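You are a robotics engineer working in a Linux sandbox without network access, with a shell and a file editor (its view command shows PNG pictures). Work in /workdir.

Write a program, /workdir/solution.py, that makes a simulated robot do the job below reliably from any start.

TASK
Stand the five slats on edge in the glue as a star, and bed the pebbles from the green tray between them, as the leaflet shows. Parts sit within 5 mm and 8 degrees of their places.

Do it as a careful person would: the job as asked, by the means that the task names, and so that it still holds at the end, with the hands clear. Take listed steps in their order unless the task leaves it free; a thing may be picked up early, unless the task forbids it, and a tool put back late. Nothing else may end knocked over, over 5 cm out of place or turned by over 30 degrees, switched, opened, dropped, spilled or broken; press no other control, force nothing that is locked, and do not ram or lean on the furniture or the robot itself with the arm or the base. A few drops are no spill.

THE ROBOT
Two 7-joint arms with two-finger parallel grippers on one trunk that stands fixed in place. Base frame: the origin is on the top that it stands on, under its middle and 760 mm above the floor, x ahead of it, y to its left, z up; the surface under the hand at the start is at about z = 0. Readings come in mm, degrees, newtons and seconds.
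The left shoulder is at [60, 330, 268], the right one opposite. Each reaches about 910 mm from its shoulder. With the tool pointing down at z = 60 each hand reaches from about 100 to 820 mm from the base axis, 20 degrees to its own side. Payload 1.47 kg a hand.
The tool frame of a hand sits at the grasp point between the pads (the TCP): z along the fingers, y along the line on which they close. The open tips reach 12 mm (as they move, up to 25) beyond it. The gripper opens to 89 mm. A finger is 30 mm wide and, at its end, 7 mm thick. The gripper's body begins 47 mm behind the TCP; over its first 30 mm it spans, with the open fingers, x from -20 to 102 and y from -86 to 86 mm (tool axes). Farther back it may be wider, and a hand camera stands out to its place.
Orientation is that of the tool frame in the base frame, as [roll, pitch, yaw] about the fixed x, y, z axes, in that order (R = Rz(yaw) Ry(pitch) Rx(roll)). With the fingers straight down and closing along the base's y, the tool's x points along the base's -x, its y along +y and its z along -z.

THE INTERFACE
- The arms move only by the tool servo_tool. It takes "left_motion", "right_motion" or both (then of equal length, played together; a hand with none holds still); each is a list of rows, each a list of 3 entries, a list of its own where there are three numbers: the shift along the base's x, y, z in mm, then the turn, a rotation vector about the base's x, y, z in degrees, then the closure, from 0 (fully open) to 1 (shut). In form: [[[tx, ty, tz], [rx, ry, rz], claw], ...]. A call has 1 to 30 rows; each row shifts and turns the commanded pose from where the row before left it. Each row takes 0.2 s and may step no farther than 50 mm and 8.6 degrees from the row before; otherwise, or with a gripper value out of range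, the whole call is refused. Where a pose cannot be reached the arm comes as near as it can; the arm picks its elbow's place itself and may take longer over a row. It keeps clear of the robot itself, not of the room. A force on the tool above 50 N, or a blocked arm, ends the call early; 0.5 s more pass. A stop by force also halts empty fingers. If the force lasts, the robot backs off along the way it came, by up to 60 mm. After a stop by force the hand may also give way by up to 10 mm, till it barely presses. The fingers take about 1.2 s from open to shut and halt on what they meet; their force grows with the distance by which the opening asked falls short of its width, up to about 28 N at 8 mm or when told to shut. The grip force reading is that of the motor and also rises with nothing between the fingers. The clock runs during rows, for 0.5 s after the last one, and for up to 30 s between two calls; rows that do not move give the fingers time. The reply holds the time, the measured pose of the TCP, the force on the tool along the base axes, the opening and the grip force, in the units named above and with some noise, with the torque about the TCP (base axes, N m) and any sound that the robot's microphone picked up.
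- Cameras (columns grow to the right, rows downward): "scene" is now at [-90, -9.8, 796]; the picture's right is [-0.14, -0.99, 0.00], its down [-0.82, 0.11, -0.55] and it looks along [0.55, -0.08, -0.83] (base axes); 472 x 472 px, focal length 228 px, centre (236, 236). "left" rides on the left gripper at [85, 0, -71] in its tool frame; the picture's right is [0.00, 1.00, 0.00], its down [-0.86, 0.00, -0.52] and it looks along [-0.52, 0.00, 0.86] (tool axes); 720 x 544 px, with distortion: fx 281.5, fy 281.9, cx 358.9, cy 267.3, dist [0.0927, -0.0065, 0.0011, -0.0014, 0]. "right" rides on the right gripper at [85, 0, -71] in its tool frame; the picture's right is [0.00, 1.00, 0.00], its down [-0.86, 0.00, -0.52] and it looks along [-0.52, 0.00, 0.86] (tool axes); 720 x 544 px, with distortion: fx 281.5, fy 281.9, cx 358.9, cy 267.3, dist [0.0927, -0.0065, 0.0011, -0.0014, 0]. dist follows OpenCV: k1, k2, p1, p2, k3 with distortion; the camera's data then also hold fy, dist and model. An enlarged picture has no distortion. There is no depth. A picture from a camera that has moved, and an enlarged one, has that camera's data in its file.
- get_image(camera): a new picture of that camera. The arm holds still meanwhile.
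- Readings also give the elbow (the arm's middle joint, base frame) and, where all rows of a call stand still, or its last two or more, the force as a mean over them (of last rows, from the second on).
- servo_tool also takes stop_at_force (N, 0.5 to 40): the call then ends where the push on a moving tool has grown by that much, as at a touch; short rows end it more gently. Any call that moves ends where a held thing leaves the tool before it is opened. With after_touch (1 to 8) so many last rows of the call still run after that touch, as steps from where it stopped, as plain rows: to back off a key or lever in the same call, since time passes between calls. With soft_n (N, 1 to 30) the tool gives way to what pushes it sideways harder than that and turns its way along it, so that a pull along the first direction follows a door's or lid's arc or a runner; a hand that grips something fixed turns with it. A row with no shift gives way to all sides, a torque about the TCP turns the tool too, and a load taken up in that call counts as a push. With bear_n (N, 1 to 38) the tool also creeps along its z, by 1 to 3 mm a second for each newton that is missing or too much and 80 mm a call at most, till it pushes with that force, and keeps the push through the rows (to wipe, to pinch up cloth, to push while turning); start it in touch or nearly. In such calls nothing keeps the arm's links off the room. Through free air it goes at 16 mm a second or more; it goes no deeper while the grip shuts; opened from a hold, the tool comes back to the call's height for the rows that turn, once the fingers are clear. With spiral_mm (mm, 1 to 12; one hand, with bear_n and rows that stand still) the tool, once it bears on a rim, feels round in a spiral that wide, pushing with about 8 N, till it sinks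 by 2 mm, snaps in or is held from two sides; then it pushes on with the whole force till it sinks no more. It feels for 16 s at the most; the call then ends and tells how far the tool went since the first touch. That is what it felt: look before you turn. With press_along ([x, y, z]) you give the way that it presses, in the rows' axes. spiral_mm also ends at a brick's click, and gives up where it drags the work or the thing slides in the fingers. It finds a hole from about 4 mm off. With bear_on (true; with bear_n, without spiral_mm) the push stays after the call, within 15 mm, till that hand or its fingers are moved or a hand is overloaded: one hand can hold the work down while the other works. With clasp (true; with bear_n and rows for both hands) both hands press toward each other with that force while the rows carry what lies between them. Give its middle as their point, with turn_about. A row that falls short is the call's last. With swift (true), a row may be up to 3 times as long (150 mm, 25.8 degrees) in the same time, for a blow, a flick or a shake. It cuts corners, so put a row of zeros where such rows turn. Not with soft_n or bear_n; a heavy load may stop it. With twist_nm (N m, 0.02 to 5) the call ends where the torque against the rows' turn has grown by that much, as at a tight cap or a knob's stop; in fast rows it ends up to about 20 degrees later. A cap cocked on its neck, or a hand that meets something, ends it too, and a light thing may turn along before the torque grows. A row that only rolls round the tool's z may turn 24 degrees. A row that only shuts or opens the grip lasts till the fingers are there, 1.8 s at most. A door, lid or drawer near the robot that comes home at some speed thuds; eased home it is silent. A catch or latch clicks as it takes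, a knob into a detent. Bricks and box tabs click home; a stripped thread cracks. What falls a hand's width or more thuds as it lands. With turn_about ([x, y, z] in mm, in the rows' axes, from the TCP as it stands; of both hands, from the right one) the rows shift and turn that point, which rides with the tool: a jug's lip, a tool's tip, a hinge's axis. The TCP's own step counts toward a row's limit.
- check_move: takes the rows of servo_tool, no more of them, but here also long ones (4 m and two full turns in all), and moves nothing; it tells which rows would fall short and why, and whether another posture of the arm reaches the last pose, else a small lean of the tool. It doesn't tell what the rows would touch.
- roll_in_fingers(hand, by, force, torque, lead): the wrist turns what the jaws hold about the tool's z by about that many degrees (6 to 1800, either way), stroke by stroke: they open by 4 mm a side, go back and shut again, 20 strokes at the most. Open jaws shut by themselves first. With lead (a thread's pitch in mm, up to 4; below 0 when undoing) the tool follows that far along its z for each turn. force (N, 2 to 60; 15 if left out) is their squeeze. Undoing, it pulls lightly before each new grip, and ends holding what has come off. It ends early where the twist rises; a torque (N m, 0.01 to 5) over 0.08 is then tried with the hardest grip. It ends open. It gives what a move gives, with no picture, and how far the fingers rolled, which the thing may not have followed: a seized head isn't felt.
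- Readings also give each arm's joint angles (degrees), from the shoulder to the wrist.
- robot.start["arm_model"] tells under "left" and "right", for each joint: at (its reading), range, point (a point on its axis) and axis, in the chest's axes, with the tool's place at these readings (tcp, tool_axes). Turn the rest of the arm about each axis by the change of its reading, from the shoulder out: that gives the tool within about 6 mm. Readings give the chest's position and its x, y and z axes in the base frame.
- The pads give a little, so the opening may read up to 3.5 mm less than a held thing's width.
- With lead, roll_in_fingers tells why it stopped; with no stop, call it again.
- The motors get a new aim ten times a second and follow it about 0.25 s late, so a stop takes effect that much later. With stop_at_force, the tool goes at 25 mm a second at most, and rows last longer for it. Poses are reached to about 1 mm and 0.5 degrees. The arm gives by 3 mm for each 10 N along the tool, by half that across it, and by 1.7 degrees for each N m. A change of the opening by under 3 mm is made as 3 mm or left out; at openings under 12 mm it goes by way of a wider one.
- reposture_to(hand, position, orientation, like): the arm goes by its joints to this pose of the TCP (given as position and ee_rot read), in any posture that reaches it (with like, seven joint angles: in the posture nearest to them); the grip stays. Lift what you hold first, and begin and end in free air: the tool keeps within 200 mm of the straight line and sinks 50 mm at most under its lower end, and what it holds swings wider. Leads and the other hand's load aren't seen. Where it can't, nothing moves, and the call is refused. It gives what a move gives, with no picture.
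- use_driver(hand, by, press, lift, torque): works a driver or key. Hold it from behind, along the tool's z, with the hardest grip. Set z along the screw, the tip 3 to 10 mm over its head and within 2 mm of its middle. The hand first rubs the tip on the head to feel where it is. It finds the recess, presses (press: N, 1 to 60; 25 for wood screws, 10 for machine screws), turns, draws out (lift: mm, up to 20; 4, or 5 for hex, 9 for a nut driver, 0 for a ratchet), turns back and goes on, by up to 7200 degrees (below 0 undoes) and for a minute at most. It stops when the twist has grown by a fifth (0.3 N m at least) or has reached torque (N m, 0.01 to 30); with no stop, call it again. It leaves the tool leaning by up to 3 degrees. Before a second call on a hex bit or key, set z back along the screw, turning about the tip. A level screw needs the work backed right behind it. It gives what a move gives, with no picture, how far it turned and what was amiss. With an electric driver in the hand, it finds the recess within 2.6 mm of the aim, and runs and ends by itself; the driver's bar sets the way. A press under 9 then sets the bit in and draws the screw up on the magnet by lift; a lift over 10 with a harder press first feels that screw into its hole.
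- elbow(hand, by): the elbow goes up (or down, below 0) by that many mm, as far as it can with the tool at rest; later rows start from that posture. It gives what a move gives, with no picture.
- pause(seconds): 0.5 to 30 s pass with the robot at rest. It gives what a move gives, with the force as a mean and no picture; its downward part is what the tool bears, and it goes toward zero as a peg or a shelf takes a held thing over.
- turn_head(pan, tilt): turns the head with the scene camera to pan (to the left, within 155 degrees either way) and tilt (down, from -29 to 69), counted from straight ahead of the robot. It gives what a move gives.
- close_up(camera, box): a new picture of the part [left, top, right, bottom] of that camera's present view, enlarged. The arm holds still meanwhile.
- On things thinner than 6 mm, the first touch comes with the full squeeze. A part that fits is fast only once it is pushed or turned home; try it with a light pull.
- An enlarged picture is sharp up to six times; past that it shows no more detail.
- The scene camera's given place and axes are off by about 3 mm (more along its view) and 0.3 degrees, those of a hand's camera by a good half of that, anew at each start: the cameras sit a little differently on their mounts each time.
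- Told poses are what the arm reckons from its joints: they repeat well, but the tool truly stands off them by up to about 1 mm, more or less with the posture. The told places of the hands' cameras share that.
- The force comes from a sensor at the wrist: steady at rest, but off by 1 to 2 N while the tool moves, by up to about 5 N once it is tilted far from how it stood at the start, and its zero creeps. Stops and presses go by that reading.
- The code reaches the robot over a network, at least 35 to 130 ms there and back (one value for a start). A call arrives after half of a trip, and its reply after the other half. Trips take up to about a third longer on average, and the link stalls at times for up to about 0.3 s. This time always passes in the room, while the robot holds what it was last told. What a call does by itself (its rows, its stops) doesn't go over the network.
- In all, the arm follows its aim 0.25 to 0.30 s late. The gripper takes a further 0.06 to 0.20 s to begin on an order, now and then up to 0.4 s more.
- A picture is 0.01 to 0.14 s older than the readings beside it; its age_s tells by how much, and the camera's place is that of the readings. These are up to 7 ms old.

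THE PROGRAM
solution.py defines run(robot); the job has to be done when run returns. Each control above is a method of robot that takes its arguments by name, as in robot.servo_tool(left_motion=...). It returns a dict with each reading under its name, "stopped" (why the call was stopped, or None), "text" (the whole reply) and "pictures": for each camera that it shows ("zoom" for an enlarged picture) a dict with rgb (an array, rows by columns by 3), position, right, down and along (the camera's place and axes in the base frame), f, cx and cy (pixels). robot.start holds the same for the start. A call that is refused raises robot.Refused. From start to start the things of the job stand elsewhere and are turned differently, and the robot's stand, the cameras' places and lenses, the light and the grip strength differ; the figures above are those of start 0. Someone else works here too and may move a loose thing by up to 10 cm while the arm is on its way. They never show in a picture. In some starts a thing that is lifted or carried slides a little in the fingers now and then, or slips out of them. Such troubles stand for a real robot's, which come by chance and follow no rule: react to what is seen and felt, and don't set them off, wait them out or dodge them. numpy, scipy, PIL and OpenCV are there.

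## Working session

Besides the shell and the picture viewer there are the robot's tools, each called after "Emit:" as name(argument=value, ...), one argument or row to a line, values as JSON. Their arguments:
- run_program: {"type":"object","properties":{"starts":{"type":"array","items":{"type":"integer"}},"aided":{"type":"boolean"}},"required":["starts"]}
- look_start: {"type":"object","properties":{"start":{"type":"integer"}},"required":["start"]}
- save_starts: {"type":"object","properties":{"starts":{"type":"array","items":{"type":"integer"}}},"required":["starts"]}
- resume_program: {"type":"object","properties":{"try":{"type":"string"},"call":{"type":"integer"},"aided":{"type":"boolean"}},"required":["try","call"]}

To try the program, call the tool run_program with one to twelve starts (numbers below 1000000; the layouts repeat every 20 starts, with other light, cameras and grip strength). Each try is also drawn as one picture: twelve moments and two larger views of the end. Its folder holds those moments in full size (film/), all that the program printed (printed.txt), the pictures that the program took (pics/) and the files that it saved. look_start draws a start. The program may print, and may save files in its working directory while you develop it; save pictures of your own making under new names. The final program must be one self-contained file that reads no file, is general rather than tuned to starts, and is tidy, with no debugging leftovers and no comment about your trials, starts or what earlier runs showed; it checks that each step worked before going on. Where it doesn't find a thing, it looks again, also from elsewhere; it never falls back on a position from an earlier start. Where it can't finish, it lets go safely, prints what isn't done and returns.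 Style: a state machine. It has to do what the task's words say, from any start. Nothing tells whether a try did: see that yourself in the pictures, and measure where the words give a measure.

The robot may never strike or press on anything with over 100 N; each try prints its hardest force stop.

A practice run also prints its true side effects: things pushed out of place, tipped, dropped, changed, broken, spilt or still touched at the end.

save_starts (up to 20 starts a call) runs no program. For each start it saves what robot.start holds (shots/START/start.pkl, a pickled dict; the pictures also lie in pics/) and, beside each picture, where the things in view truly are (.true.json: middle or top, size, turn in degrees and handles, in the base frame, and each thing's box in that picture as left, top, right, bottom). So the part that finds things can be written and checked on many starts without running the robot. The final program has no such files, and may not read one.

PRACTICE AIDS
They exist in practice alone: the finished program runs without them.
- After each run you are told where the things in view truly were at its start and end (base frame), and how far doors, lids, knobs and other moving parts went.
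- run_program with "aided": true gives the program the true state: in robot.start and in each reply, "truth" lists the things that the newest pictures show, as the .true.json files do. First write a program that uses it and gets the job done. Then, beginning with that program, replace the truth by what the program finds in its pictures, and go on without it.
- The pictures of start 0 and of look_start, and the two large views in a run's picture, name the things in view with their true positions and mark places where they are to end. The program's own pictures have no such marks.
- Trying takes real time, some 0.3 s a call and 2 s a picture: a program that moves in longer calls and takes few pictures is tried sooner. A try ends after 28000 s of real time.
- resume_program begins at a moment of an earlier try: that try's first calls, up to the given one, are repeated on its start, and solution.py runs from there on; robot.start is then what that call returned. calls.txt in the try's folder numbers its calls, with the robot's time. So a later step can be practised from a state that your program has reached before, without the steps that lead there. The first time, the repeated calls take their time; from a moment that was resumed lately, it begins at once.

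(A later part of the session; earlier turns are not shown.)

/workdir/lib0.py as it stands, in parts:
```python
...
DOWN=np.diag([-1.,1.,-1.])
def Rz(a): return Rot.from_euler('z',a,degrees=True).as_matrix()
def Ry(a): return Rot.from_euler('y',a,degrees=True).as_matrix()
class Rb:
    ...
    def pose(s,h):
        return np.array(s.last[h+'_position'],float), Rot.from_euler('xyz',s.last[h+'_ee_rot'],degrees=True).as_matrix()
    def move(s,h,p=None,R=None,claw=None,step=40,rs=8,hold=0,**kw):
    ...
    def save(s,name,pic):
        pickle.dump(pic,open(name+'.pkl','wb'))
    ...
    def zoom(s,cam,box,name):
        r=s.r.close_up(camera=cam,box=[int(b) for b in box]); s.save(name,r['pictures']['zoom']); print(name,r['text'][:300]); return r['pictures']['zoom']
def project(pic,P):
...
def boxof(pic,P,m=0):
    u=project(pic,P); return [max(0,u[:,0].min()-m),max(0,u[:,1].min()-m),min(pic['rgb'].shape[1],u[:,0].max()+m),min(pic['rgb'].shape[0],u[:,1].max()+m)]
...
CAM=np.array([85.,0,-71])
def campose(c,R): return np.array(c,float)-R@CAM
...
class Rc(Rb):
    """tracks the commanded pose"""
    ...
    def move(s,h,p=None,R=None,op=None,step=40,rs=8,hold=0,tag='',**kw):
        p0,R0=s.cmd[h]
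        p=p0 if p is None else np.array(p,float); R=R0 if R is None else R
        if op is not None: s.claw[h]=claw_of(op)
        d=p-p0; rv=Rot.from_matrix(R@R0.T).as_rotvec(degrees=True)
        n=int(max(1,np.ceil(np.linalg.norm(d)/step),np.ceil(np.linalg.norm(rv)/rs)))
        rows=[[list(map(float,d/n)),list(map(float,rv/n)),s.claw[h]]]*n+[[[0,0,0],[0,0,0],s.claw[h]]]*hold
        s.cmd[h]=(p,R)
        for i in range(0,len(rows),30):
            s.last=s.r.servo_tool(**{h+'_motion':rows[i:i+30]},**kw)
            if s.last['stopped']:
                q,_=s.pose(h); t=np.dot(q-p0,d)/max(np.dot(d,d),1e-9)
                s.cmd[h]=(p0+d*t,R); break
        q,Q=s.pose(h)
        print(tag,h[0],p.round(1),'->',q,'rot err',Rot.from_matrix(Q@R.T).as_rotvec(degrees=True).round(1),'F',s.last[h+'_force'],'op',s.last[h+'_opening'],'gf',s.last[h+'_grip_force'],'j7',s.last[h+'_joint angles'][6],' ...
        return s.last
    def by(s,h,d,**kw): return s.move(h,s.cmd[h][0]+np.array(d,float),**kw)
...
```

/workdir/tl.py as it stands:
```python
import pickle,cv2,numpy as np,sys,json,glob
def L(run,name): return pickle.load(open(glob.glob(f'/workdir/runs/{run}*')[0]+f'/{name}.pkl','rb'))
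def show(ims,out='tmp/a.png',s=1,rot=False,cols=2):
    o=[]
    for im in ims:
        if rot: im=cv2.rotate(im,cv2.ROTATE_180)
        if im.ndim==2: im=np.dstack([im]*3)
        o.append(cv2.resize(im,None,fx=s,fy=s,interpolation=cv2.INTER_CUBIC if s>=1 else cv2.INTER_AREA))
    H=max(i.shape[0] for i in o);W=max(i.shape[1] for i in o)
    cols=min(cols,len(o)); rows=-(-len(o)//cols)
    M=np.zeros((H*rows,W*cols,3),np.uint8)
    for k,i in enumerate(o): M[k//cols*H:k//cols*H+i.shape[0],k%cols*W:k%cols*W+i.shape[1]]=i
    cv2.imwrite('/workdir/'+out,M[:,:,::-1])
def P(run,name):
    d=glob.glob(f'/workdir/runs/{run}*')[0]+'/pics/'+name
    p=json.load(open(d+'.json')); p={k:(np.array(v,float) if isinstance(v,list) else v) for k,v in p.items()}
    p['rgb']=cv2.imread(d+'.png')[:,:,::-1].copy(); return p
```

View /workdir/tmp/a.png

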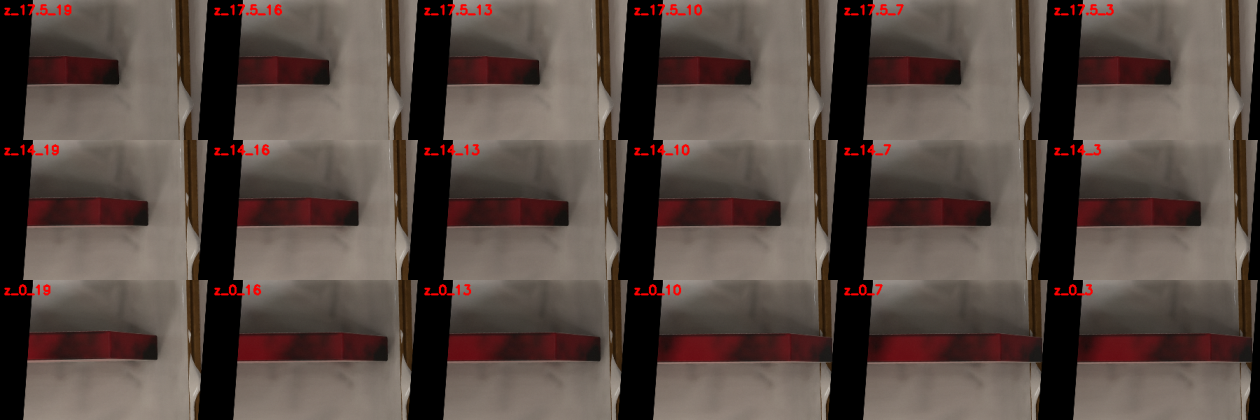

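```bash
cd /workdir; cat > geo.py <<'EOF'
import numpy as np,pickle
from scipy import ndimage as ni
import cv2
plan=pickle.load(open('/workdir/tmp/plan.pkl','rb'))
def rot(a): a=np.radians(a); return np.array([[np.cos(a),-np.sin(a)],[np.sin(a),np.cos(a)]])
def near(x,y): return min(plan,key=lambda p:np.hypot(p[0]-x,p[1]-y))
def radial(X,c,n=180):
    d=X-c; a=np.arctan2(d[:,1],d[:,0]); r=np.hypot(*d.T); t=np.arange(n)*2*np.pi/n
    return np.interp(t,a,r,period=2*np.pi)
PL={'tan':[(75.2,19.8),(75.2,-19.8),(-75.2,19.8),(-75.2,-19.8)],'red':[(42.6,0),(-42.6,0)],'black':[(20.3,42.6),(20.3,-42.6),(-20.3,42.6),(-20.3,-42.6)],'grey':[(45.5,60.8),(45.5,-60.8),(-45.5,60.8),(-45.5,-60.8)]}
HT={'tan':17,'red':18,'black':16,'grey':15}
if __name__=='__main__':
    for k,v in PL.items():
        rs=[radial(near(*c)[3],np.array(near(*c)[:2]),720) for c in v]
        F=[np.fft.rfft(r)/720 for r in rs]
        for c,r,f in zip(v,rs,F):
            cc=np.fft.irfft(np.fft.rfft(r-r.mean())*np.conj(np.fft.rfft(rs[0]-rs[0].mean())))
            i=cc.argmax(); j=(i+360+np.arange(-80,81))%720; i2=j[cc[j].argmax()]
            print(k,c,'rel',(i/2+180)%360-180,'rms %.2f'%np.std(r-np.roll(rs[0],i)),'flip rms %.2f'%np.std(r-np.roll(rs[0],i2)),'amp',(2*np.abs(f[:7])).round(2))
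EOF
python3 geo.py
```

```text
tan (75.2, 19.8) rel 0.0 rms 0.00 flip rms 0.58 amp [2.674e+01 3.000e-02 1.170e+00 4.000e-01 1.000e-02 1.000e-02 1.400e-01]
tan (75.2, -19.8) rel 40.0 rms 0.15 flip rms 0.65 amp [26.69  0.05  1.3   0.49  0.04  0.09  0.14]
tan (-75.2, 19.8) rel 39.5 rms 0.16 flip rms 0.66 amp [26.66  0.05  1.29  0.51  0.06  0.09  0.13]
tan (-75.2, -19.8) rel 0.0 rms 0.06 flip rms 0.58 amp [2.676e+01 3.000e-02 1.170e+00 4.000e-01 2.000e-02 4.000e-02 1.300e-01]
red (42.6, 0) rel 0.0 rms 0.00 flip rms 0.96 amp [26.67  0.06  1.17  0.62  0.17  0.26  0.05]
red (-42.6, 0) rel 0.0 rms 0.05 flip rms 0.96 amp [26.63  0.06  1.16  0.61  0.18  0.26  0.05]
black (20.3, 42.6) rel 0.0 rms 0.00 flip rms 0.66 amp [23.61  0.04  1.32  0.44  0.21  0.12  0.11]
black (20.3, -42.6) rel 27.5 rms 0.33 flip rms 0.79 amp [2.345e+01 8.000e-02 1.590e+00 5.900e-01 2.500e-01 1.000e-02 8.000e-02]
black (-20.3, 42.6) rel 27.5 rms 0.31 flip rms 0.79 amp [2.338e+01 8.000e-02 1.560e+00 6.000e-01 2.100e-01 1.000e-02 1.100e-01]
black (-20.3, -42.6) rel 0.5 rms 0.14 flip rms 0.68 amp [23.5   0.05  1.35  0.47  0.22  0.11  0.08]
grey (45.5, 60.8) rel 0.0 rms 0.00 flip rms 0.32 amp [2.273e+01 1.000e-02 2.800e-01 2.300e-01 2.000e-02 1.000e-01 7.000e-02]
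grey (45.5, -60.8) rel 110.0 rms 0.15 flip rms 0.31 amp [2.273e+01 1.000e-02 4.300e-01 2.000e-01 2.000e-02 1.200e-01 8.000e-02]
grey (-45.5, 60.8) rel 109.5 rms 0.15 flip rms 0.32 amp [2.271e+01 1.000e-02 4.300e-01 2.200e-01 2.000e-02 1.200e-01 6.000e-02]
grey (-45.5, -60.8) rel 0.0 rms 0.06 flip rms 0.32 amp [2.273e+01 1.000e-02 2.800e-01 2.200e-01 1.000e-02 1.000e-01 9.000e-02]
```

```bash
cd /workdir; cat > opt.py <<'EOF'
from geo import *
import sys
SL=[(0,0,90)]+[(sx*(50.1+1.2),sy*(37.6+.9),38*sx*sy) for sx in (1,-1) for sy in (1,-1)]
TH=np.arange(180)*2*np.pi/180
def shape(c):
    p=near(*c); r=radial(p[3],np.array(p[:2]))-0.55
    f=np.fft.rfft(r); f[9:]=0; return np.fft.irfft(f)
SH={c:shape(c) for v in PL.values() for c in v}
KIND={c:k for k,v in PL.items() for c in v}
# finger surface points: (x along width, y outward from pad, z up from tip)
pts=[]
for x in np.linspace(-15.5,15.5,12):
    for y in (0,3.4,6.8):
        for z in (0,3,6,9,13,17,22,28): pts.append((x,y,z))
for a in np.linspace(0,np.pi,9):
    for y in (10,13.3): pts.append((8.6*np.cos(a),y,7+8.6*0.5*(1-np.sin(a))))
for x in (-8.6,-4,0,4,8.6):
    for z in (12,15,18,22,28):
        for y in (10,13.3): pts.append((x,y,z))
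FP=np.array(pts)
def dist(P,others):
    d=np.full(len(P),99.)
    for x,y,a in SL:
        q=(P[:,:2]-[x,y])@rot(a); e=np.c_[np.abs(q)-[55,4],P[:,2]-21.3]
        d=np.minimum(d,np.linalg.norm(np.maximum(e,0),axis=1)+np.minimum(e.max(1),0))
    for c in others:
        h=HT[KIND[c]]/2; q=P[:,:2]-c; rr=np.hypot(*q.T); r=np.interp(np.arctan2(q[:,1],q[:,0]),TH,SH[c],period=2*np.pi)
        z=np.maximum(P[:,2]-h,0); k=np.sqrt((rr/r)**2+(z/h)**2); d=np.minimum(d,np.hypot(rr,z)*(1-1/k))
    return d.min()
def grasp(c,phi,s,pitch,shift,others,rel=1.6,below=3.5):
    # phi: direction of finger width (tool x) in the board frame; s: hand offset along it from the pebble centre
    X=(SH[c][:,None]*np.c_[np.cos(TH),np.sin(TH)])@rot(phi)
    hi,lo=X[X[:,1].argmax()],X[X[:,1].argmin()]
    h=HT[KIND[c]]/2; out=[]
    cp,sp=np.cos(np.radians(pitch)),np.sin(np.radians(pitch))
    marg=min(15-abs((hi[0]-s)*cp),15-abs((lo[0]-s)*cp))
    for y0,sg in ((hi[1]+rel,1),(lo[1]-rel,-1)):
        out.append(np.c_[FP[:,0]+s,y0+sg*FP[:,1],FP[:,2]-below])
    P=np.vstack(out); P=np.c_[P[:,0]*cp+P[:,2]*sp,P[:,1],-P[:,0]*sp+P[:,2]*cp+h]
    low=P[:,2].min()
    P[:,:2]=P[:,:2]@rot(phi).T+np.array(c)+shift
    return dist(P,others),marg,np.degrees(np.arctan2(hi[0]-lo[0],hi[1]-lo[1])),low,hi[1]-lo[1]
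def best(c,others,mm,shifts,show=4):
    res=[]
    for phi in range(0,180,5):
        b=None
        for s in np.arange(-15,15.1,1):
            if grasp(c,phi,s,0,np.zeros(2),[])[1]<mm: continue
            for sh in shifts:
                g=grasp(c,phi,s,0,sh,others)
                if b is None or g[0]>b[0]: b=(g[0],phi,s,sh,g)
        if b: res.append(b)
    res.sort(key=lambda r:-r[0])
    for r in res[:show]: print('   clear %.1f phi %d s %.0f shift %s margin %.1f skew %.0f w %.1f'%(r[0],r[1],r[2],r[3].round(1),r[4][1],r[4][2],r[4][4]))
if __name__=='__main__':
  for mag in (0,2):
    shifts=[np.zeros(2)]+([rot(a)@[mag,0] for a in range(0,360,30)] if mag else [])
    print('==== shift',mag)
    for k in ['red','tan','black','grey']:
        for c in PL[k][:2]:
            oth={'red':[],'tan':PL['red']+[o for o in PL['tan'] if o!=c and o[0]==c[0]],'black':[],'grey':PL['black']}[k]
            oth=[o for o in oth if np.hypot(o[0]-c[0],o[1]-c[1])<60]
            print(k,c); best(c,oth,3,shifts,3)
EOF
time python3 opt.py
```

```text
==== shift 0
red (42.6, 0)
   clear 0.4 phi 0 s 10 shift [0. 0.] margin 3.8 skew -6 w 23.8
   clear -0.4 phi 5 s 10 shift [0. 0.] margin 3.2 skew -8 w 24.0
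   clear -0.5 phi 175 s -11 shift [0. 0.] margin 3.4 skew -4 w 23.6
red (-42.6, 0)
   clear 0.4 phi 0 s -10 shift [0. 0.] margin 3.7 skew -6 w 23.8
   clear -0.3 phi 175 s 10 shift [0. 0.] margin 3.9 skew -5 w 23.6
   clear -1.0 phi 170 s 11 shift [0. 0.] margin 3.1 skew -2 w 23.5
tan (75.2, 19.8)
   clear 3.3 phi 5 s 12 shift [0. 0.] margin 3.2 skew 5 w 26.9
   clear 2.0 phi 10 s 12 shift [0. 0.] margin 3.5 skew 5 w 26.7
   clear 1.7 phi 0 s 11 shift [0. 0.] margin 3.1 skew 7 w 27.1
tan (75.2, -19.8)
   clear 1.0 phi 175 s -9 shift [0. 0.] margin 3.2 skew -9 w 27.8
   clear 0.7 phi 80 s -1 shift [0. 0.] margin 11.0 skew 13 w 24.7
   clear 0.7 phi 85 s -1 shift [0. 0.] margin 10.9 skew 14 w 24.2
black (20.3, 42.6)
   clear -2.7 phi 0 s -9 shift [0. 0.] margin 5.1 skew 2 w 25.1
   clear -2.9 phi 90 s 5 shift [0. 0.] margin 7.2 skew -1 w 20.0
   clear -2.9 phi 95 s 7 shift [0. 0.] margin 4.1 skew -5 w 20.1
black (20.3, -42.6)
   clear -1.2 phi 110 s -14 shift [0. 0.] margin 3.2 skew -3 w 19.9
   clear -1.5 phi 115 s -14 shift [0. 0.] margin 3.3 skew -3 w 20.0
   clear -2.6 phi 120 s -14 shift [0. 0.] margin 3.1 skew -3 w 20.1
grey (45.5, 60.8)
   clear 1.3 phi 95 s 11 shift [0. 0.] margin 3.4 skew -1 w 21.7
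   clear 1.0 phi 90 s 10 shift [0. 0.] margin 3.9 skew -3 w 21.6
   clear 0.5 phi 100 s 11 shift [0. 0.] margin 3.6 skew -1 w 21.7
grey (45.5, -60.8)
   clear 1.4 phi 90 s -11 shift [0. 0.] margin 3.2 skew 5 w 22.3
   clear 1.1 phi 85 s -11 shift [0. 0.] margin 3.0 skew 4 w 22.5
   clear 0.4 phi 95 s -11 shift [0. 0.] margin 3.8 skew 5 w 22.2
==== shift 2
red (42.6, 0)
   clear 1.6 phi 0 s 10 shift [2. 0.] margin 3.8 skew -6 w 23.8
   clear 1.5 phi 175 s -11 shift [1.  1.7] margin 3.4 skew -4 w 23.6
   clear 1.4 phi 5 s 10 shift [ 1.7 -1. ] margin 3.2 skew -8 w 24.0
red (-42.6, 0)
   clear 1.6 phi 0 s -10 shift [-2.  0.] margin 3.7 skew -6 w 23.8
   clear 1.6 phi 175 s 10 shift [-1.7 -1. ] margin 3.9 skew -5 w 23.6
   clear 1.0 phi 170 s 11 shift [-1.  -1.7] margin 3.1 skew -2 w 23.5
tan (75.2, 19.8)
   clear 3.6 phi 5 s 12 shift [2. 0.] margin 3.2 skew 5 w 26.9
   clear 3.4 phi 0 s 11 shift [1.  1.7] margin 3.1 skew 7 w 27.1
   clear 3.3 phi 10 s 12 shift [2. 0.] margin 3.5 skew 5 w 26.7
tan (75.2, -19.8)
   clear 2.2 phi 170 s -9 shift [1.7 1. ] margin 3.0 skew -10 w 27.4
   clear 2.2 phi 85 s 0 shift [2. 0.] margin 11.9 skew 14 w 24.2
   clear 2.1 phi 175 s -9 shift [ 1.7 -1. ] margin 3.2 skew -9 w 27.8
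black (20.3, 42.6)
   clear -2.1 phi 70 s 10 shift [1.  1.7] margin 3.5 skew 7 w 20.9
   clear -2.4 phi 65 s 11 shift [0. 2.] margin 3.0 skew 5 w 21.1
   clear -2.5 phi 75 s 10 shift [1.7 1. ] margin 3.3 skew 8 w 20.7
black (20.3, -42.6)
   clear -0.2 phi 110 s -14 shift [ 1.  -1.7] margin 3.2 skew -3 w 19.9
   clear -0.7 phi 115 s -14 shift [ 1.  -1.7] margin 3.3 skew -3 w 20.0
   clear -1.1 phi 120 s -14 shift [-0. -2.] margin 3.1 skew -3 w 20.1
grey (45.5, 60.8)
   clear 3.3 phi 95 s 11 shift [1.  1.7] margin 3.4 skew -1 w 21.7
   clear 2.6 phi 100 s 11 shift [1.7 1. ] margin 3.6 skew -1 w 21.7
   clear 2.6 phi 90 s 10 shift [0. 2.] margin 3.9 skew -3 w 21.6
grey (45.5, -60.8)
   clear 3.4 phi 90 s -11 shift [-1.  -1.7] margin 3.2 skew 5 w 22.3
   clear 3.1 phi 85 s -11 shift [ 1.  -1.7] margin 3.0 skew 4 w 22.5
   clear 2.4 phi 95 s -11 shift [-1.  -1.7] margin 3.8 skew 5 w 22.2
real	2m45.307s
user	2m44.717s
sys	0m0.163s
```

```bash
cd /workdir; sed -i 's/^        print(tag,h\[0\]/        if tag: print(tag,h[0]/' lib0.py; sed -i "s/print(name,r\['text'\]\[:300\]); //" lib0.py; cat lib0.py > solution.py; cat >> solution.py <<'EOF'
def tr(b,P,name):
    r=b.r.close_up(camera='right',box=[290,250,430,356]); b.save(name,r['pictures']['zoom'])
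    t=r['truth']; t=t['things'] if isinstance(t,dict) else t
    t=min([t for t in t if t['name']=='oval pebble'],key=lambda t:np.linalg.norm(np.array(t['centre'][:2])-P[:2]))
    print('   ',name,t['centre'],t['yaw'],t['tilt'],'op',b.last['right_opening'],'gf',b.last['right_grip_force'],'F',b.last['right_force'],b.last['right_position'])
def run(robot):
    b=Rc(robot)
    r=robot.close_up(camera='left',box=[150,60,300,200]); print([t for t in (r['truth']['things'] if isinstance(r['truth'],dict) else r['truth']) if 'slat' not in t['name'] and 'oval' not in t['name']])
    b.move('left',[400,250,280])
    tests=[((393,-253),-20,20,15),((449,-303),12,20,18),((396,-403),-15,20,21),((507,-202),-23,20,-18),((504,-254),-5,24,18),((395,-302),-10,23,-20),((448,-253),16,21,17),((450,-403),4,24,-18)]
    for k,(P,yaw,w,s) in enumerate(tests):
        P=np.array([*P,0.]); R=Rz(yaw)@DOWN; T=P+R[:,0]*s
        print('test',k,P,yaw,'s',s)
        b.move('right',T+[0,0,80],R,op=w+9,hold=1)
        b.move('right',T+[0,0,25.5+4+4],step=15,hold=1)
        tr(b,P,f't{k}a')
        b.move('right',op=w-6,hold=3)
        b.by('right',[0,0,30],step=10,hold=1)
        tr(b,P,f't{k}b')
        b.move('right',R=Rz(yaw-40)@DOWN); b.move('right',R=R); b.last=robot.pause(seconds=8)
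        tr(b,P,f't{k}c')
        b.by('right',[0,0,-26],step=10)
        b.by('right',[0,0,-7],step=.7,stop_at_force=1.5)
        b.move('right',op=b.last['right_opening']+4,hold=5)
        tr(b,P,f't{k}d')
        b.by('right',[0,0,30],step=5,hold=1)
        b.by('right',[0,0,20],step=10,hold=1)
EOF
```

```text
(no output)
```

Emit:
run_program(
  starts=[2],
  aided=true,
)

```text
start 2: the program ran to its end; ended at 231 s after 130 calls; force stops 0; side effects: none; picture: runs/008_start2/film.png
truly, at the start (base frame, mm): painted slat middle [308.0, 251.0, 19.0], turned -58.0 degrees; painted slat middle [329.0, 217.0, 19.0], turned -58.0 degrees; painted slat middle [350.0, 183.0, 19.0], turned -58.0 degrees; painted slat middle [371.0, 149.0, 19.0], turned -58.0 degrees; painted slat middle [392.0, 115.0, 19.0], turned -58.0 degrees; oval pebble middle [504.0, -254.0, 13.0], turned -5.0 degrees; oval pebble middle [450.0, -403.0, 13.0], turned 4.0 degrees; oval pebble middle [509.0, -402.0, 12.0], turned -11.0 degrees; oval pebble middle [395.0, -302.0, 12.0], turned -10.0 degrees; oval pebble middle [509.0, -350.0, 12.0], turned -10.0 degrees; oval pebble middle [396.0, -201.0, 12.0], turned 4.0 degrees; oval pebble middle [507.0, -202.0, 12.0], turned -23.0 degrees; oval pebble middle [393.0, -253.0, 12.0], turned -20.0 degrees; oval pebble middle [396.0, -403.0, 12.0], turned -15.0 degrees; oval pebble middle [449.0, -303.0, 12.0], turned 12.0 degrees; oval pebble middle [448.0, -253.0, 12.0], turned 16.0 degrees
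truly, at the end (base frame, mm): painted slat middle [308.0, 251.0, 19.0], turned -58.0 degrees; painted slat middle [329.0, 217.0, 19.0], turned -58.0 degrees; painted slat middle [350.0, 183.0, 19.0], turned -58.0 degrees; painted slat middle [371.0, 149.0, 19.0], turned -58.0 degrees; painted slat middle [392.0, 115.0, 19.0], turned -58.0 degrees; oval pebble middle [509.0, -255.0, 13.0], turned -5.0 degrees; oval pebble middle [452.0, -403.0, 13.0], turned 2.0 degrees; oval pebble middle [511.0, -403.0, 12.0], turned -13.0 degrees; oval pebble middle [398.0, -302.0, 12.0], turned -8.0 degrees; oval pebble middle [512.0, -350.0, 12.0], turned -11.0 degrees; oval pebble middle [402.0, -199.0, 12.0], turned 1.0 degrees; oval pebble middle [512.0, -203.0, 12.0], turned -25.0 degrees; oval pebble middle [394.0, -256.0, 12.0], turned -22.0 degrees; oval pebble middle [400.0, -404.0, 12.0], turned -14.0 degrees; oval pebble middle [454.0, -303.0, 12.0], turned 14.0 degrees; oval pebble middle [456.0, -251.0, 12.0], turned -1.0 degrees
] [431.1, -307.0, 30.4]
test 2 [ 396. -403.    0.] -15 s 21
    t2a [400.0, -399.0, 12.0] -15.0 0 op 29.6 gf 1.3 F [-2.1, 0.5, 11.4] [376.8, -397.2, 36.8]
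    t2b [401.0, -403.0, 12.0] -13.0 0 op 12.4 gf 0.0 F [0.4, -0.1, -0.1] [377.6, -396.7, 66.9]
    t2c [401.0, -403.0, 12.0] -13.0 0 op 12.4 gf 0.1 F [0.0, -0.1, 0.1] [378.0, -397.1, 67.2]
    t2d [401.0, -403.0, 12.0] -13.0 0 op 16.3 gf 0.0 F [0.1, -0.1, 0.5] [377.9, -397.0, 37.3]
test 3 [ 507. -202.    0.] -23 s -18
    t3a [513.0, -200.0, 12.0] -24.0 0 op 29.6 gf 0.7 F [-1.5, 1.1, 6.7] [526.0, -206.5, 36.0]
    t3b [512.0, -203.0, 39.0] -25.0 2 op 19.6 gf 16.1 F [0.1, -0.1, -0.4] [525.1, -209.0, 62.9]
    t3c [512.0, -203.0, 39.0] -25.0 2 op 19.6 gf 16.1 F [0.3, -0.3, -0.2] [525.5, -208.6, 63.9]
    t3d [512.0, -203.0, 12.0] -25.0 0 op 23.1 gf 0.1 F [0.0, 0.0, 0.1] [525.4, -208.3, 37.2]
test 4 [ 504. -254.    0.] -5 s 18
    t4a [509.0, -254.0, 13.0] -6.0 0 op 33.2 gf 0.1 F [0.2, -0.3, -0.1] [488.3, -252.2, 33.5]
    t4b [508.0, -255.0, 43.0] -5.0 1 op 21.6 gf 18.0 F [0.2, -0.1, -0.3] [488.0, -251.7, 63.2]
    t4c [509.0, -255.0, 43.0] -5.0 1 op 21.6 gf 18.2 F [0.2, 0.0, -0.2] [488.4, -252.4, 63.5]
    t4d [509.0, -255.0, 13.0] -5.0 0 op 25.7 gf 0.1 F [0.0, -0.1, -0.1] [488.1, -252.2, 33.4]
test 5 [ 395. -302.    0.] -10 s -20
    t5a [399.0, -301.0, 12.0] -11.0 0 op 31.6 gf 0.1 F [0.1, -0.3, 0.0] [416.4, -305.0, 33.7]
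    t5b [398.0, -302.0, 42.0] -10.0 4 op 21.6 gf 14.4 F [0.0, -0.1, 0.0] [416.4, -305.3, 63.8]
    t5c [399.0, -301.0, 41.0] -10.0 4 op 21.6 gf 14.3 F [0.2, 0.0, -0.5] [417.0, -304.7, 63.4]
    t5d [398.0, -302.0, 12.0] -8.0 0 op 25.7 gf 0.1 F [-0.2, -0.2, -0.1] [416.9, -305.6, 34.8]
test 6 [ 448. -253.    0.] 16 s 17
    t6a [453.0, -252.0, 12.0] 16.0 0 op 29.6 gf 0.0 F [0.2, -0.1, -0.1] [432.9, -257.4, 33.9]
    t6b [456.0, -252.0, 12.0] -1.0 0 op 14.8 gf 0.1 F [0.2, -0.1, -0.4] [433.3, -258.0, 63.5]
    t6c [456.0, -252.0, 12.0] -1.0 0 op 14.8 gf 0.1 F [0.2, -0.1, -0.2] [433.5, -257.7, 63.3]
    t6d [456.0, -251.0, 12.0] -1.0 0 op 18.9 gf 0.1 F [-0.1, 0.0, 0.1] [433.5, -257.6, 30.4]
test 7 [ 450. -403.    0.] 4 s -18
    t7a [452.0, -402.0, 13.0] 3.0 0 op 32.8 gf 0.0 F [0.1, -0.1, 0.0] [469.7, -401.6, 33.3]
    t7b [452.0, -403.0, 43.0] 3.0 1 op 22.8 gf 15.8 F [-0.1, -0.2, -0.5] [469.1, -401.6, 64.0]
    t7c [452.0, -404.0, 43.0] 3.0 2 op 22.4 gf 16.1 F [0.1, -0.1, -0.5] [469.7, -401.8, 64.0]
    t7d [452.0, -403.0, 13.0] 2.0 0 op 26.4 gf 0.1 F [0.2, -0.3, 0.0] [470.0, -401.7, 33.7]
```

```bash
cd /workdir; head -12 runs/008_start2/printed.txt | cut -c1-700; python3 -c "
from tl import *
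ims=[]
for k in range(8):
    for c in 'ab':
        o=L('008',f't{k}{c}')['rgb'].copy(); o=np.clip(o*1.6,0,255).astype(np.uint8); cv2.putText(o,f't{k}{c}',(5,50),0,2,(255,255,0),3); ims.append(o)
show(ims,s=.4,cols=4)
"
```

```text
[]
test 0 [ 393. -253.    0.] -20 s 15
    t0a [395.0, -253.0, 12.0] -21.0 0 op 29.6 gf 2.4 F [-2.9, -1.7, 12.5] [379.7, -247.8, 36.0]
    t0b [395.0, -253.0, 39.0] -21.0 0 op 18.4 gf 18.0 F [0.1, 0.1, -0.1] [379.1, -247.6, 64.2]
    t0c [394.0, -253.0, 39.0] -21.0 0 op 18.4 gf 17.9 F [0.2, -0.1, -0.3] [378.7, -247.5, 63.8]
    t0d [394.0, -254.0, 12.0] -21.0 0 op 22.4 gf 0.0 F [0.2, 0.0, 0.3] [378.5, -248.1, 37.1]
test 1 [ 449. -303.    0.] 12 s 18
    t1a [453.0, -300.0, 12.0] 11.0 0 op 29.2 gf 0.1 F [0.0, -0.1, 0.0] [430.3, -306.7, 33.4]
    t1b [453.0, -301.0, 12.0] 14.0 0 op 14.5 gf 0.1 F [0.3, 0.0, -0.1] [430.5, -307.0, 63.1]
    t1c [453.0, -301.0, 12.0] 14.0 0 op 14.5 gf 0.0 F [0.4, -0.1, -0.1] [431.4, -306.8, 63.6]
    t1d [454.0, -301.0, 12.0] 14.0 0 op 18.4 gf 0.1 F [0.2, 0.0, 0.0] [431.1, -307.0, 30.4]
test 2 [ 396. -403.    0.] -15 s 21
```

View /workdir/tmp/a.png

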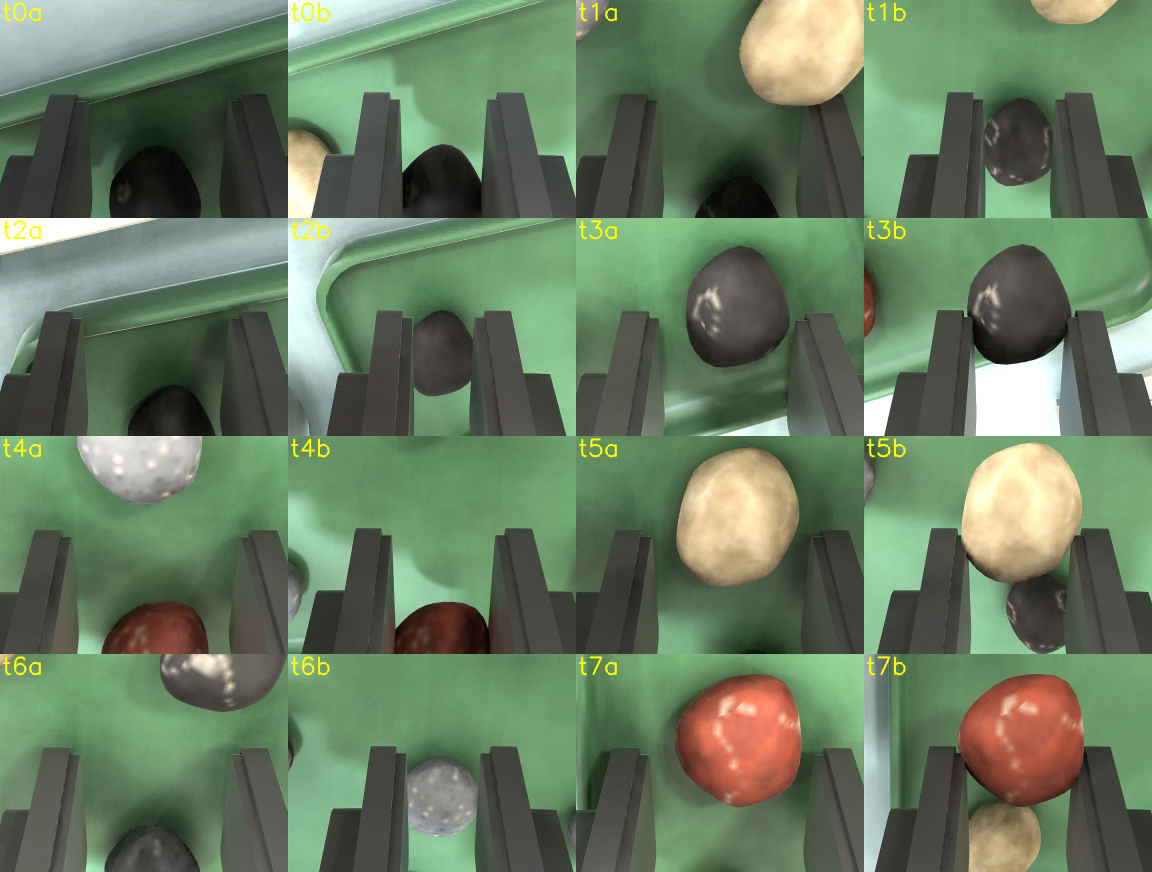

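```bash
cd /workdir; cat > an4.py <<'EOF'
from tl import *; from lib0 import *
ims=[]
for s in range(20):
    d=pickle.load(open(f'shots/{s}/start.pkl','rb')); line=f'{s:2d} '
    for h in ('left','right'):
        p=d['pictures'][h]; R=Rot.from_euler('xyz',d[h+'_ee_rot'],degrees=True).as_matrix()
        line+=f"| {((p['position']-d[h+'_position'])@R).round(1)} {(p['along']@R).round(3)} f {p['f']} c {p['cx']},{p['cy']} {p['dist'][0]} op {d[h+'_opening']} "
        if h=='left' or s<20: 
            o=cv2.resize(p['rgb'],None,fx=.3,fy=.3,interpolation=cv2.INTER_AREA); cv2.putText(o,f'{s}{h[0]}',(3,155),0,.6,(255,0,0),2); ims.append(o)
    if s<9: print(line, d['pictures']['scene']['f'],p['rgb'].shape)
show(ims,cols=8)
EOF
python3 an4.py
```

```text
 0 | [ 84.4   0.4 -70.8] [-0.517 -0.002  0.856] f 281.5 c 358.9,267.3 0.0927 op 88.9 | [ 83.3  -1.4 -70.7] [-0.517 -0.002  0.856] f 281.5 c 358.9,267.3 0.0927 op 88.9  228.4 (544, 720, 3)
 1 | [ 85.6  -0.6 -70.7] [-0.516 -0.001  0.856] f 281.5 c 358.9,267.3 0.0927 op 88.8 | [ 86.5   0.4 -70.7] [-0.517  0.     0.856] f 281.5 c 358.9,267.3 0.0927 op 88.8  227.2 (544, 720, 3)
 2 | [ 85.2   1.1 -70.5] [-0.517 -0.     0.856] f 281.5 c 358.9,267.3 0.0927 op 88.7 | [ 83.2   0.5 -70.7] [-0.515 -0.001  0.857] f 281.5 c 358.9,267.3 0.0927 op 88.7  188.1 (544, 720, 3)
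 3 | [ 84.4  -0.7 -70.5] [-0.517 -0.     0.856] f 281.5 c 358.9,267.3 0.0927 op 88.8 | [ 86.   -1.7 -70.7] [-0.516 -0.     0.857] f 281.5 c 358.9,267.3 0.0927 op 88.8  203.7 (544, 720, 3)
 4 | [ 85.2   0.8 -70.7] [-0.518 -0.001  0.855] f 281.5 c 358.9,267.3 0.0927 op 88.8 | [ 82.9   0.4 -70.7] [-0.518  0.     0.856] f 281.5 c 358.9,267.3 0.0927 op 88.8  209.7 (544, 720, 3)
 5 | [ 84.4  -0.  -70.4] [-0.516  0.001  0.856] f 281.5 c 358.9,267.3 0.0927 op 88.8 | [ 85.1  -2.  -70.7] [-0.516  0.     0.857] f 281.5 c 358.9,267.3 0.0927 op 88.8  224.6 (544, 720, 3)
 6 | [ 85.2  -0.7 -70.5] [-0.516 -0.     0.856] f 281.5 c 358.9,267.3 0.0927 op 88.7 | [ 86.8  -0.5 -70.7] [-0.516  0.     0.856] f 281.5 c 358.9,267.3 0.0927 op 88.7  226.6 (544, 720, 3)
 7 | [ 85.8   0.2 -70.9] [-0.516 -0.002  0.856] f 281.5 c 358.9,267.3 0.0927 op 88.7 | [ 85.3   2.  -70.9] [-0.516 -0.001  0.857] f 281.5 c 358.9,267.3 0.0927 op 88.7  196.9 (544, 720, 3)
 8 | [ 85.9  -0.1 -70.8] [-0.516  0.002  0.857] f 281.5 c 358.9,267.3 0.0927 op 88.8 | [ 85.2   2.1 -70.7] [-0.516  0.001  0.856] f 281.5 c 358.9,267.3 0.0927 op 88.8  178.0 (544, 720, 3)
```

View /workdir/tmp/a.png

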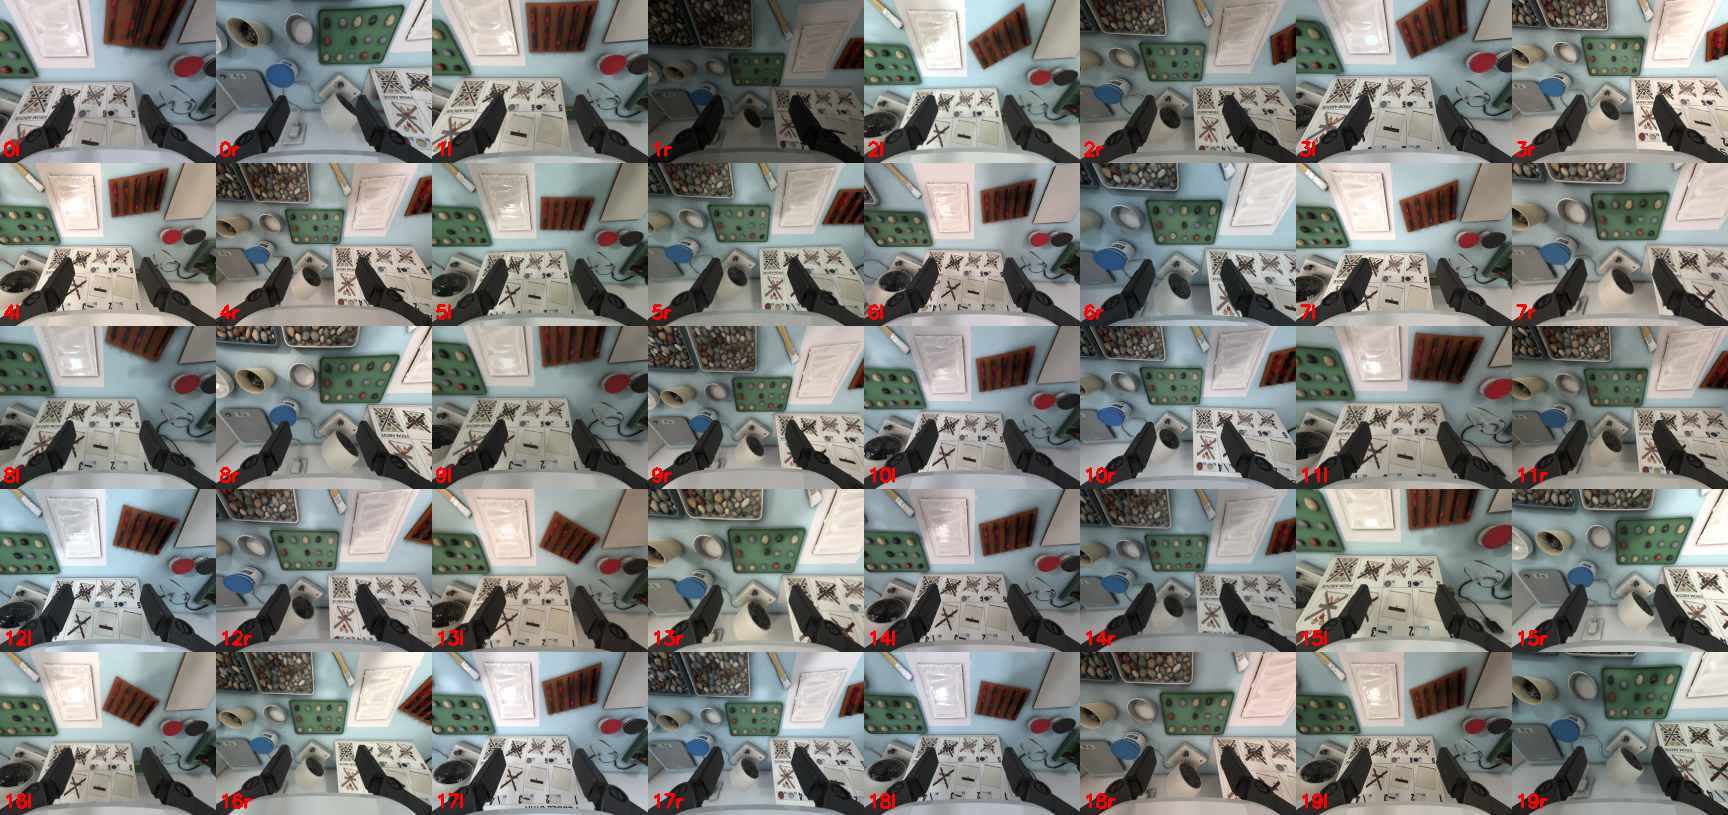

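```bash
cd /workdir; cat > an5.py <<'EOF'
from tl import *; from lib0 import *
import re
M=np.array([[0,1,0],[-.8563,0,-.5165],[-.5165,0,.8563]])
for l in open(glob.glob('runs/008*/printed.txt')[0]):
    m=re.match(r'\s+(t\d[ac]) .*\] (\[.*\])$',l)
    if m:
        p=L('008',m[1]); T=np.array(eval(m[2])); R=np.array([p['right'],p['down'],p['along']]).T@M
        print(m[1],((p['position']-T)@R).round(1),(p['position']-T-R@[85,0,-70.7]).round(1), round(np.degrees(np.arctan2(-R[1,0],-R[0,0]))))
for n,T in [('held',[355.4,-45,91]),('pre',[391.5,115.2,100.1])]:
    p=L('006',n);R=np.array([p['right'],p['down'],p['along']]).T@M;print(n,((p['position']-T)@R).round(1),(p['position']-T-R@[85,0,-70.7]).round(1))
# finger tips in start pictures
ims=[]
for s in range(10):
    d=pickle.load(open(f'shots/{s}/start.pkl','rb'))
    for h in ('left','right'):
        o=d['pictures'][h]['rgb']; o=np.hstack([o[300:340,195:255],o[300:340,455:515]]); o=cv2.resize(o,None,fx=3,fy=3,interpolation=cv2.INTER_CUBIC)
        o[48]=(255,0,0);o[:,120]=(255,0,0);o[:,240]=(255,0,0); ims.append(o)
show(ims,cols=4)
EOF
python3 an5.py
```

```text
t0a [ 83.1   1.2 -70.7] [ 2.2  0.4 -0.1] -20
t0c [ 83.8   0.8 -70.7] [1.4 0.3 0. ] -20
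t1a [ 83.1  -0.1 -70.4] [ 1.9  0.3 -0.3] 12
t1c [ 83.2  -0.2 -70.4] [ 1.8  0.2 -0.3] 12
t2a [ 83.6   0.5 -70.6] [ 1.5  0.1 -0.1] -15
t2c [ 83.2   0.6 -70.5] [ 1.9  0.2 -0.2] -15
t3a [ 83.4   0.7 -70.7] [ 1.8  0.1 -0. ] -23
t3c [ 83.4   1.  -70.4] [ 1.9  0.3 -0.3] -23
t4a [ 83.1   0.1 -70.3] [ 1.9 -0.1 -0.4] -5
t4c [ 83.1   0.4 -70.4] [ 1.9  0.2 -0.3] -5
t5a [ 83.    0.6 -70.7] [2.1 0.3 0. ] -10
t5c [ 83.3   0.6 -70.8] [1.8 0.3 0.1] -10
t6a [ 83.2  -0.6 -70.3] [ 1.9 -0.1 -0.4] 16
t6c [ 83.1  -0.2 -70.5] [ 1.8  0.3 -0.2] 16
t7a [ 83.1   0.4 -70.8] [1.8 0.6 0.1] 4
t7c [ 83.1   0.1 -70.6] [ 1.9  0.2 -0.1] 4
held [ 84.3  -0.3 -70.7] [0.3 0.7 0. ]
pre [ 84.6   0.5 -70.7] [ 0.1  0.6 -0. ]
```

View /workdir/tmp/a.png

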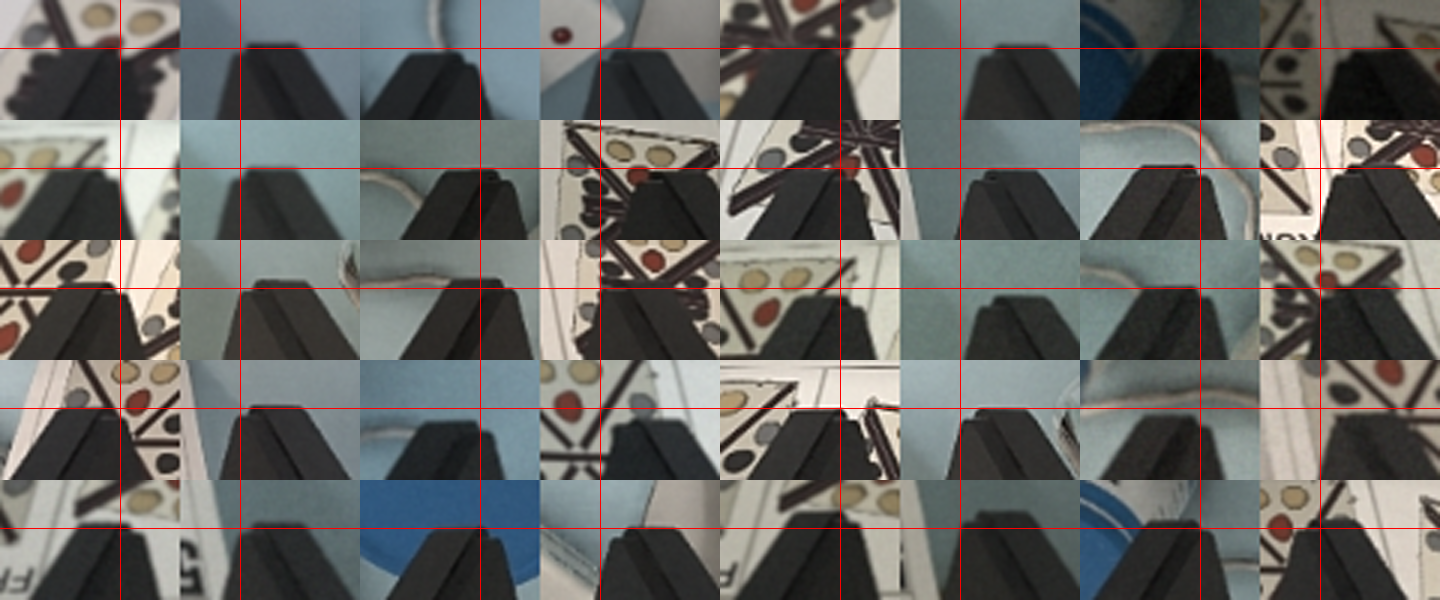

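```bash
cd /workdir; cat lib0.py > solution.py; cat >> solution.py <<'EOF'
def things(r):
    t=r.get('truth',[]); return t['things'] if isinstance(t,dict) else t
def shot(b,h,name,pts=None,box=None):
    if pts is not None:
        p,R=b.pose(h); M=np.array([[0,1,0],[-.8563,0,-.5165],[-.5165,0,.8563]])@R.T
        cam=dict(b.r.start['pictures'][h],position=p+R@CAM,right=M[0],down=M[1],along=M[2]); box=boxof(cam,pts)
    r=b.r.get_image(camera=h) if box is None else b.r.close_up(camera=h,box=[int(x) for x in box])
    pic=dict(r['pictures'][h if box is None else 'zoom']); pic['truth']=things(r); pic['hand']=h
    pic['read']={k:v for k,v in r.items() if k.startswith(h)}
    b.save(name,pic); return pic
def sq(c,z,a,b=None,yaw=0): return [np.array([c[0],c[1],z])+Rz(yaw)@[i*a,j*(b or a),0] for i in (1,-1) for j in (1,-1)]
def run(robot):
    b=Rc(robot)
    b.move('right',[400,-400,280],DOWN,tag='park')
    b.move('left',[420,40,280],DOWN,hold=1,tag='survey')
    p=shot(b,'left','l_survey')
    sl=[t for t in p['truth'] if 'slat' in t['name']]
    rc=np.mean([t['centre'] for t in sl],0)
    b.move('left',[370,rc[1]-230,60],Rz(60)@DOWN,hold=1) if False else None
    b.move('left',[390,rc[1]-200,100],Rz(80)@DOWN,hold=1)
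    p=shot(b,'left','l_low')
    pan=[t for t in p['truth'] if 'panel' in t['name']]; print([{k:v for k,v in t.items() if k!='box'} for t in p['truth'] if 'slat' not in t['name'] and 'oval' not in t['name']])
    B=np.array(pan[0]['centre'][:2]) if pan else np.array([355,rc[1]-230])
    for h in ('left','right'):
        R=Ry(22)@DOWN
        b.move(h,campose([B[0]-10,B[1],300],R),R,hold=1,tag='board')
        shot(b,h,h[0]+'_board',sq(B,8,112,92))
        b.move(h,[B[0]-20,B[1],90],DOWN,hold=1)
        shot(b,h,h[0]+'_fing',box=[180,220,540,400])
        if h=='left':
            yaw=sl[0]['yaw']%180-90
            R=Rz(yaw)@Ry(15)@DOWN
            b.move(h,campose([rc[0],rc[1],300],R),R,hold=1,tag='rack')
            shot(b,h,'l_rack',sq(rc,15,95,130,yaw))
            for k,t in enumerate(sl):
                R=Rz(t['yaw']%180-90)@Ry(15)@DOWN
                b.move(h,campose([*t['centre'][:2],200],R),R,hold=1)
                shot(b,h,f'l_slat{k}',sq(t['centre'],29,64,40,yaw))
            b.move('left',[400,rc[1]+100,260],DOWN)
            b.move('right',[480,B[1]-250,260],DOWN,hold=1,tag='tray')
            shot(b,'right','r_survey')
            p=shot(b,'right','r_tray',sq([450,B[1]-255],10,110,160))
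    b.move('right',[480,B[1]-330,150],DOWN,hold=1)
    p=shot(b,'right','r_low'); pe=[t for t in p['truth'] if 'oval' in t['name']]
    b.move('right',[480,B[1]-255,150],DOWN,hold=1)
    p=shot(b,'right','r_low2'); pe=[t for t in p['truth'] if 'oval' in t['name']]
    print(len(pe),[{k:v for k,v in t.items() if k!='box'} for t in p['truth'] if 'tray' in t['name']])
    R=Ry(25)@DOWN
    for k,t in enumerate(pe):
        b.move('right',campose([*t['centre'][:2],190],R),R,hold=1)
        shot(b,'right',f'r_peb{k}',sq(t['centre'],12,26))
EOF
```

```text
(no output)
```

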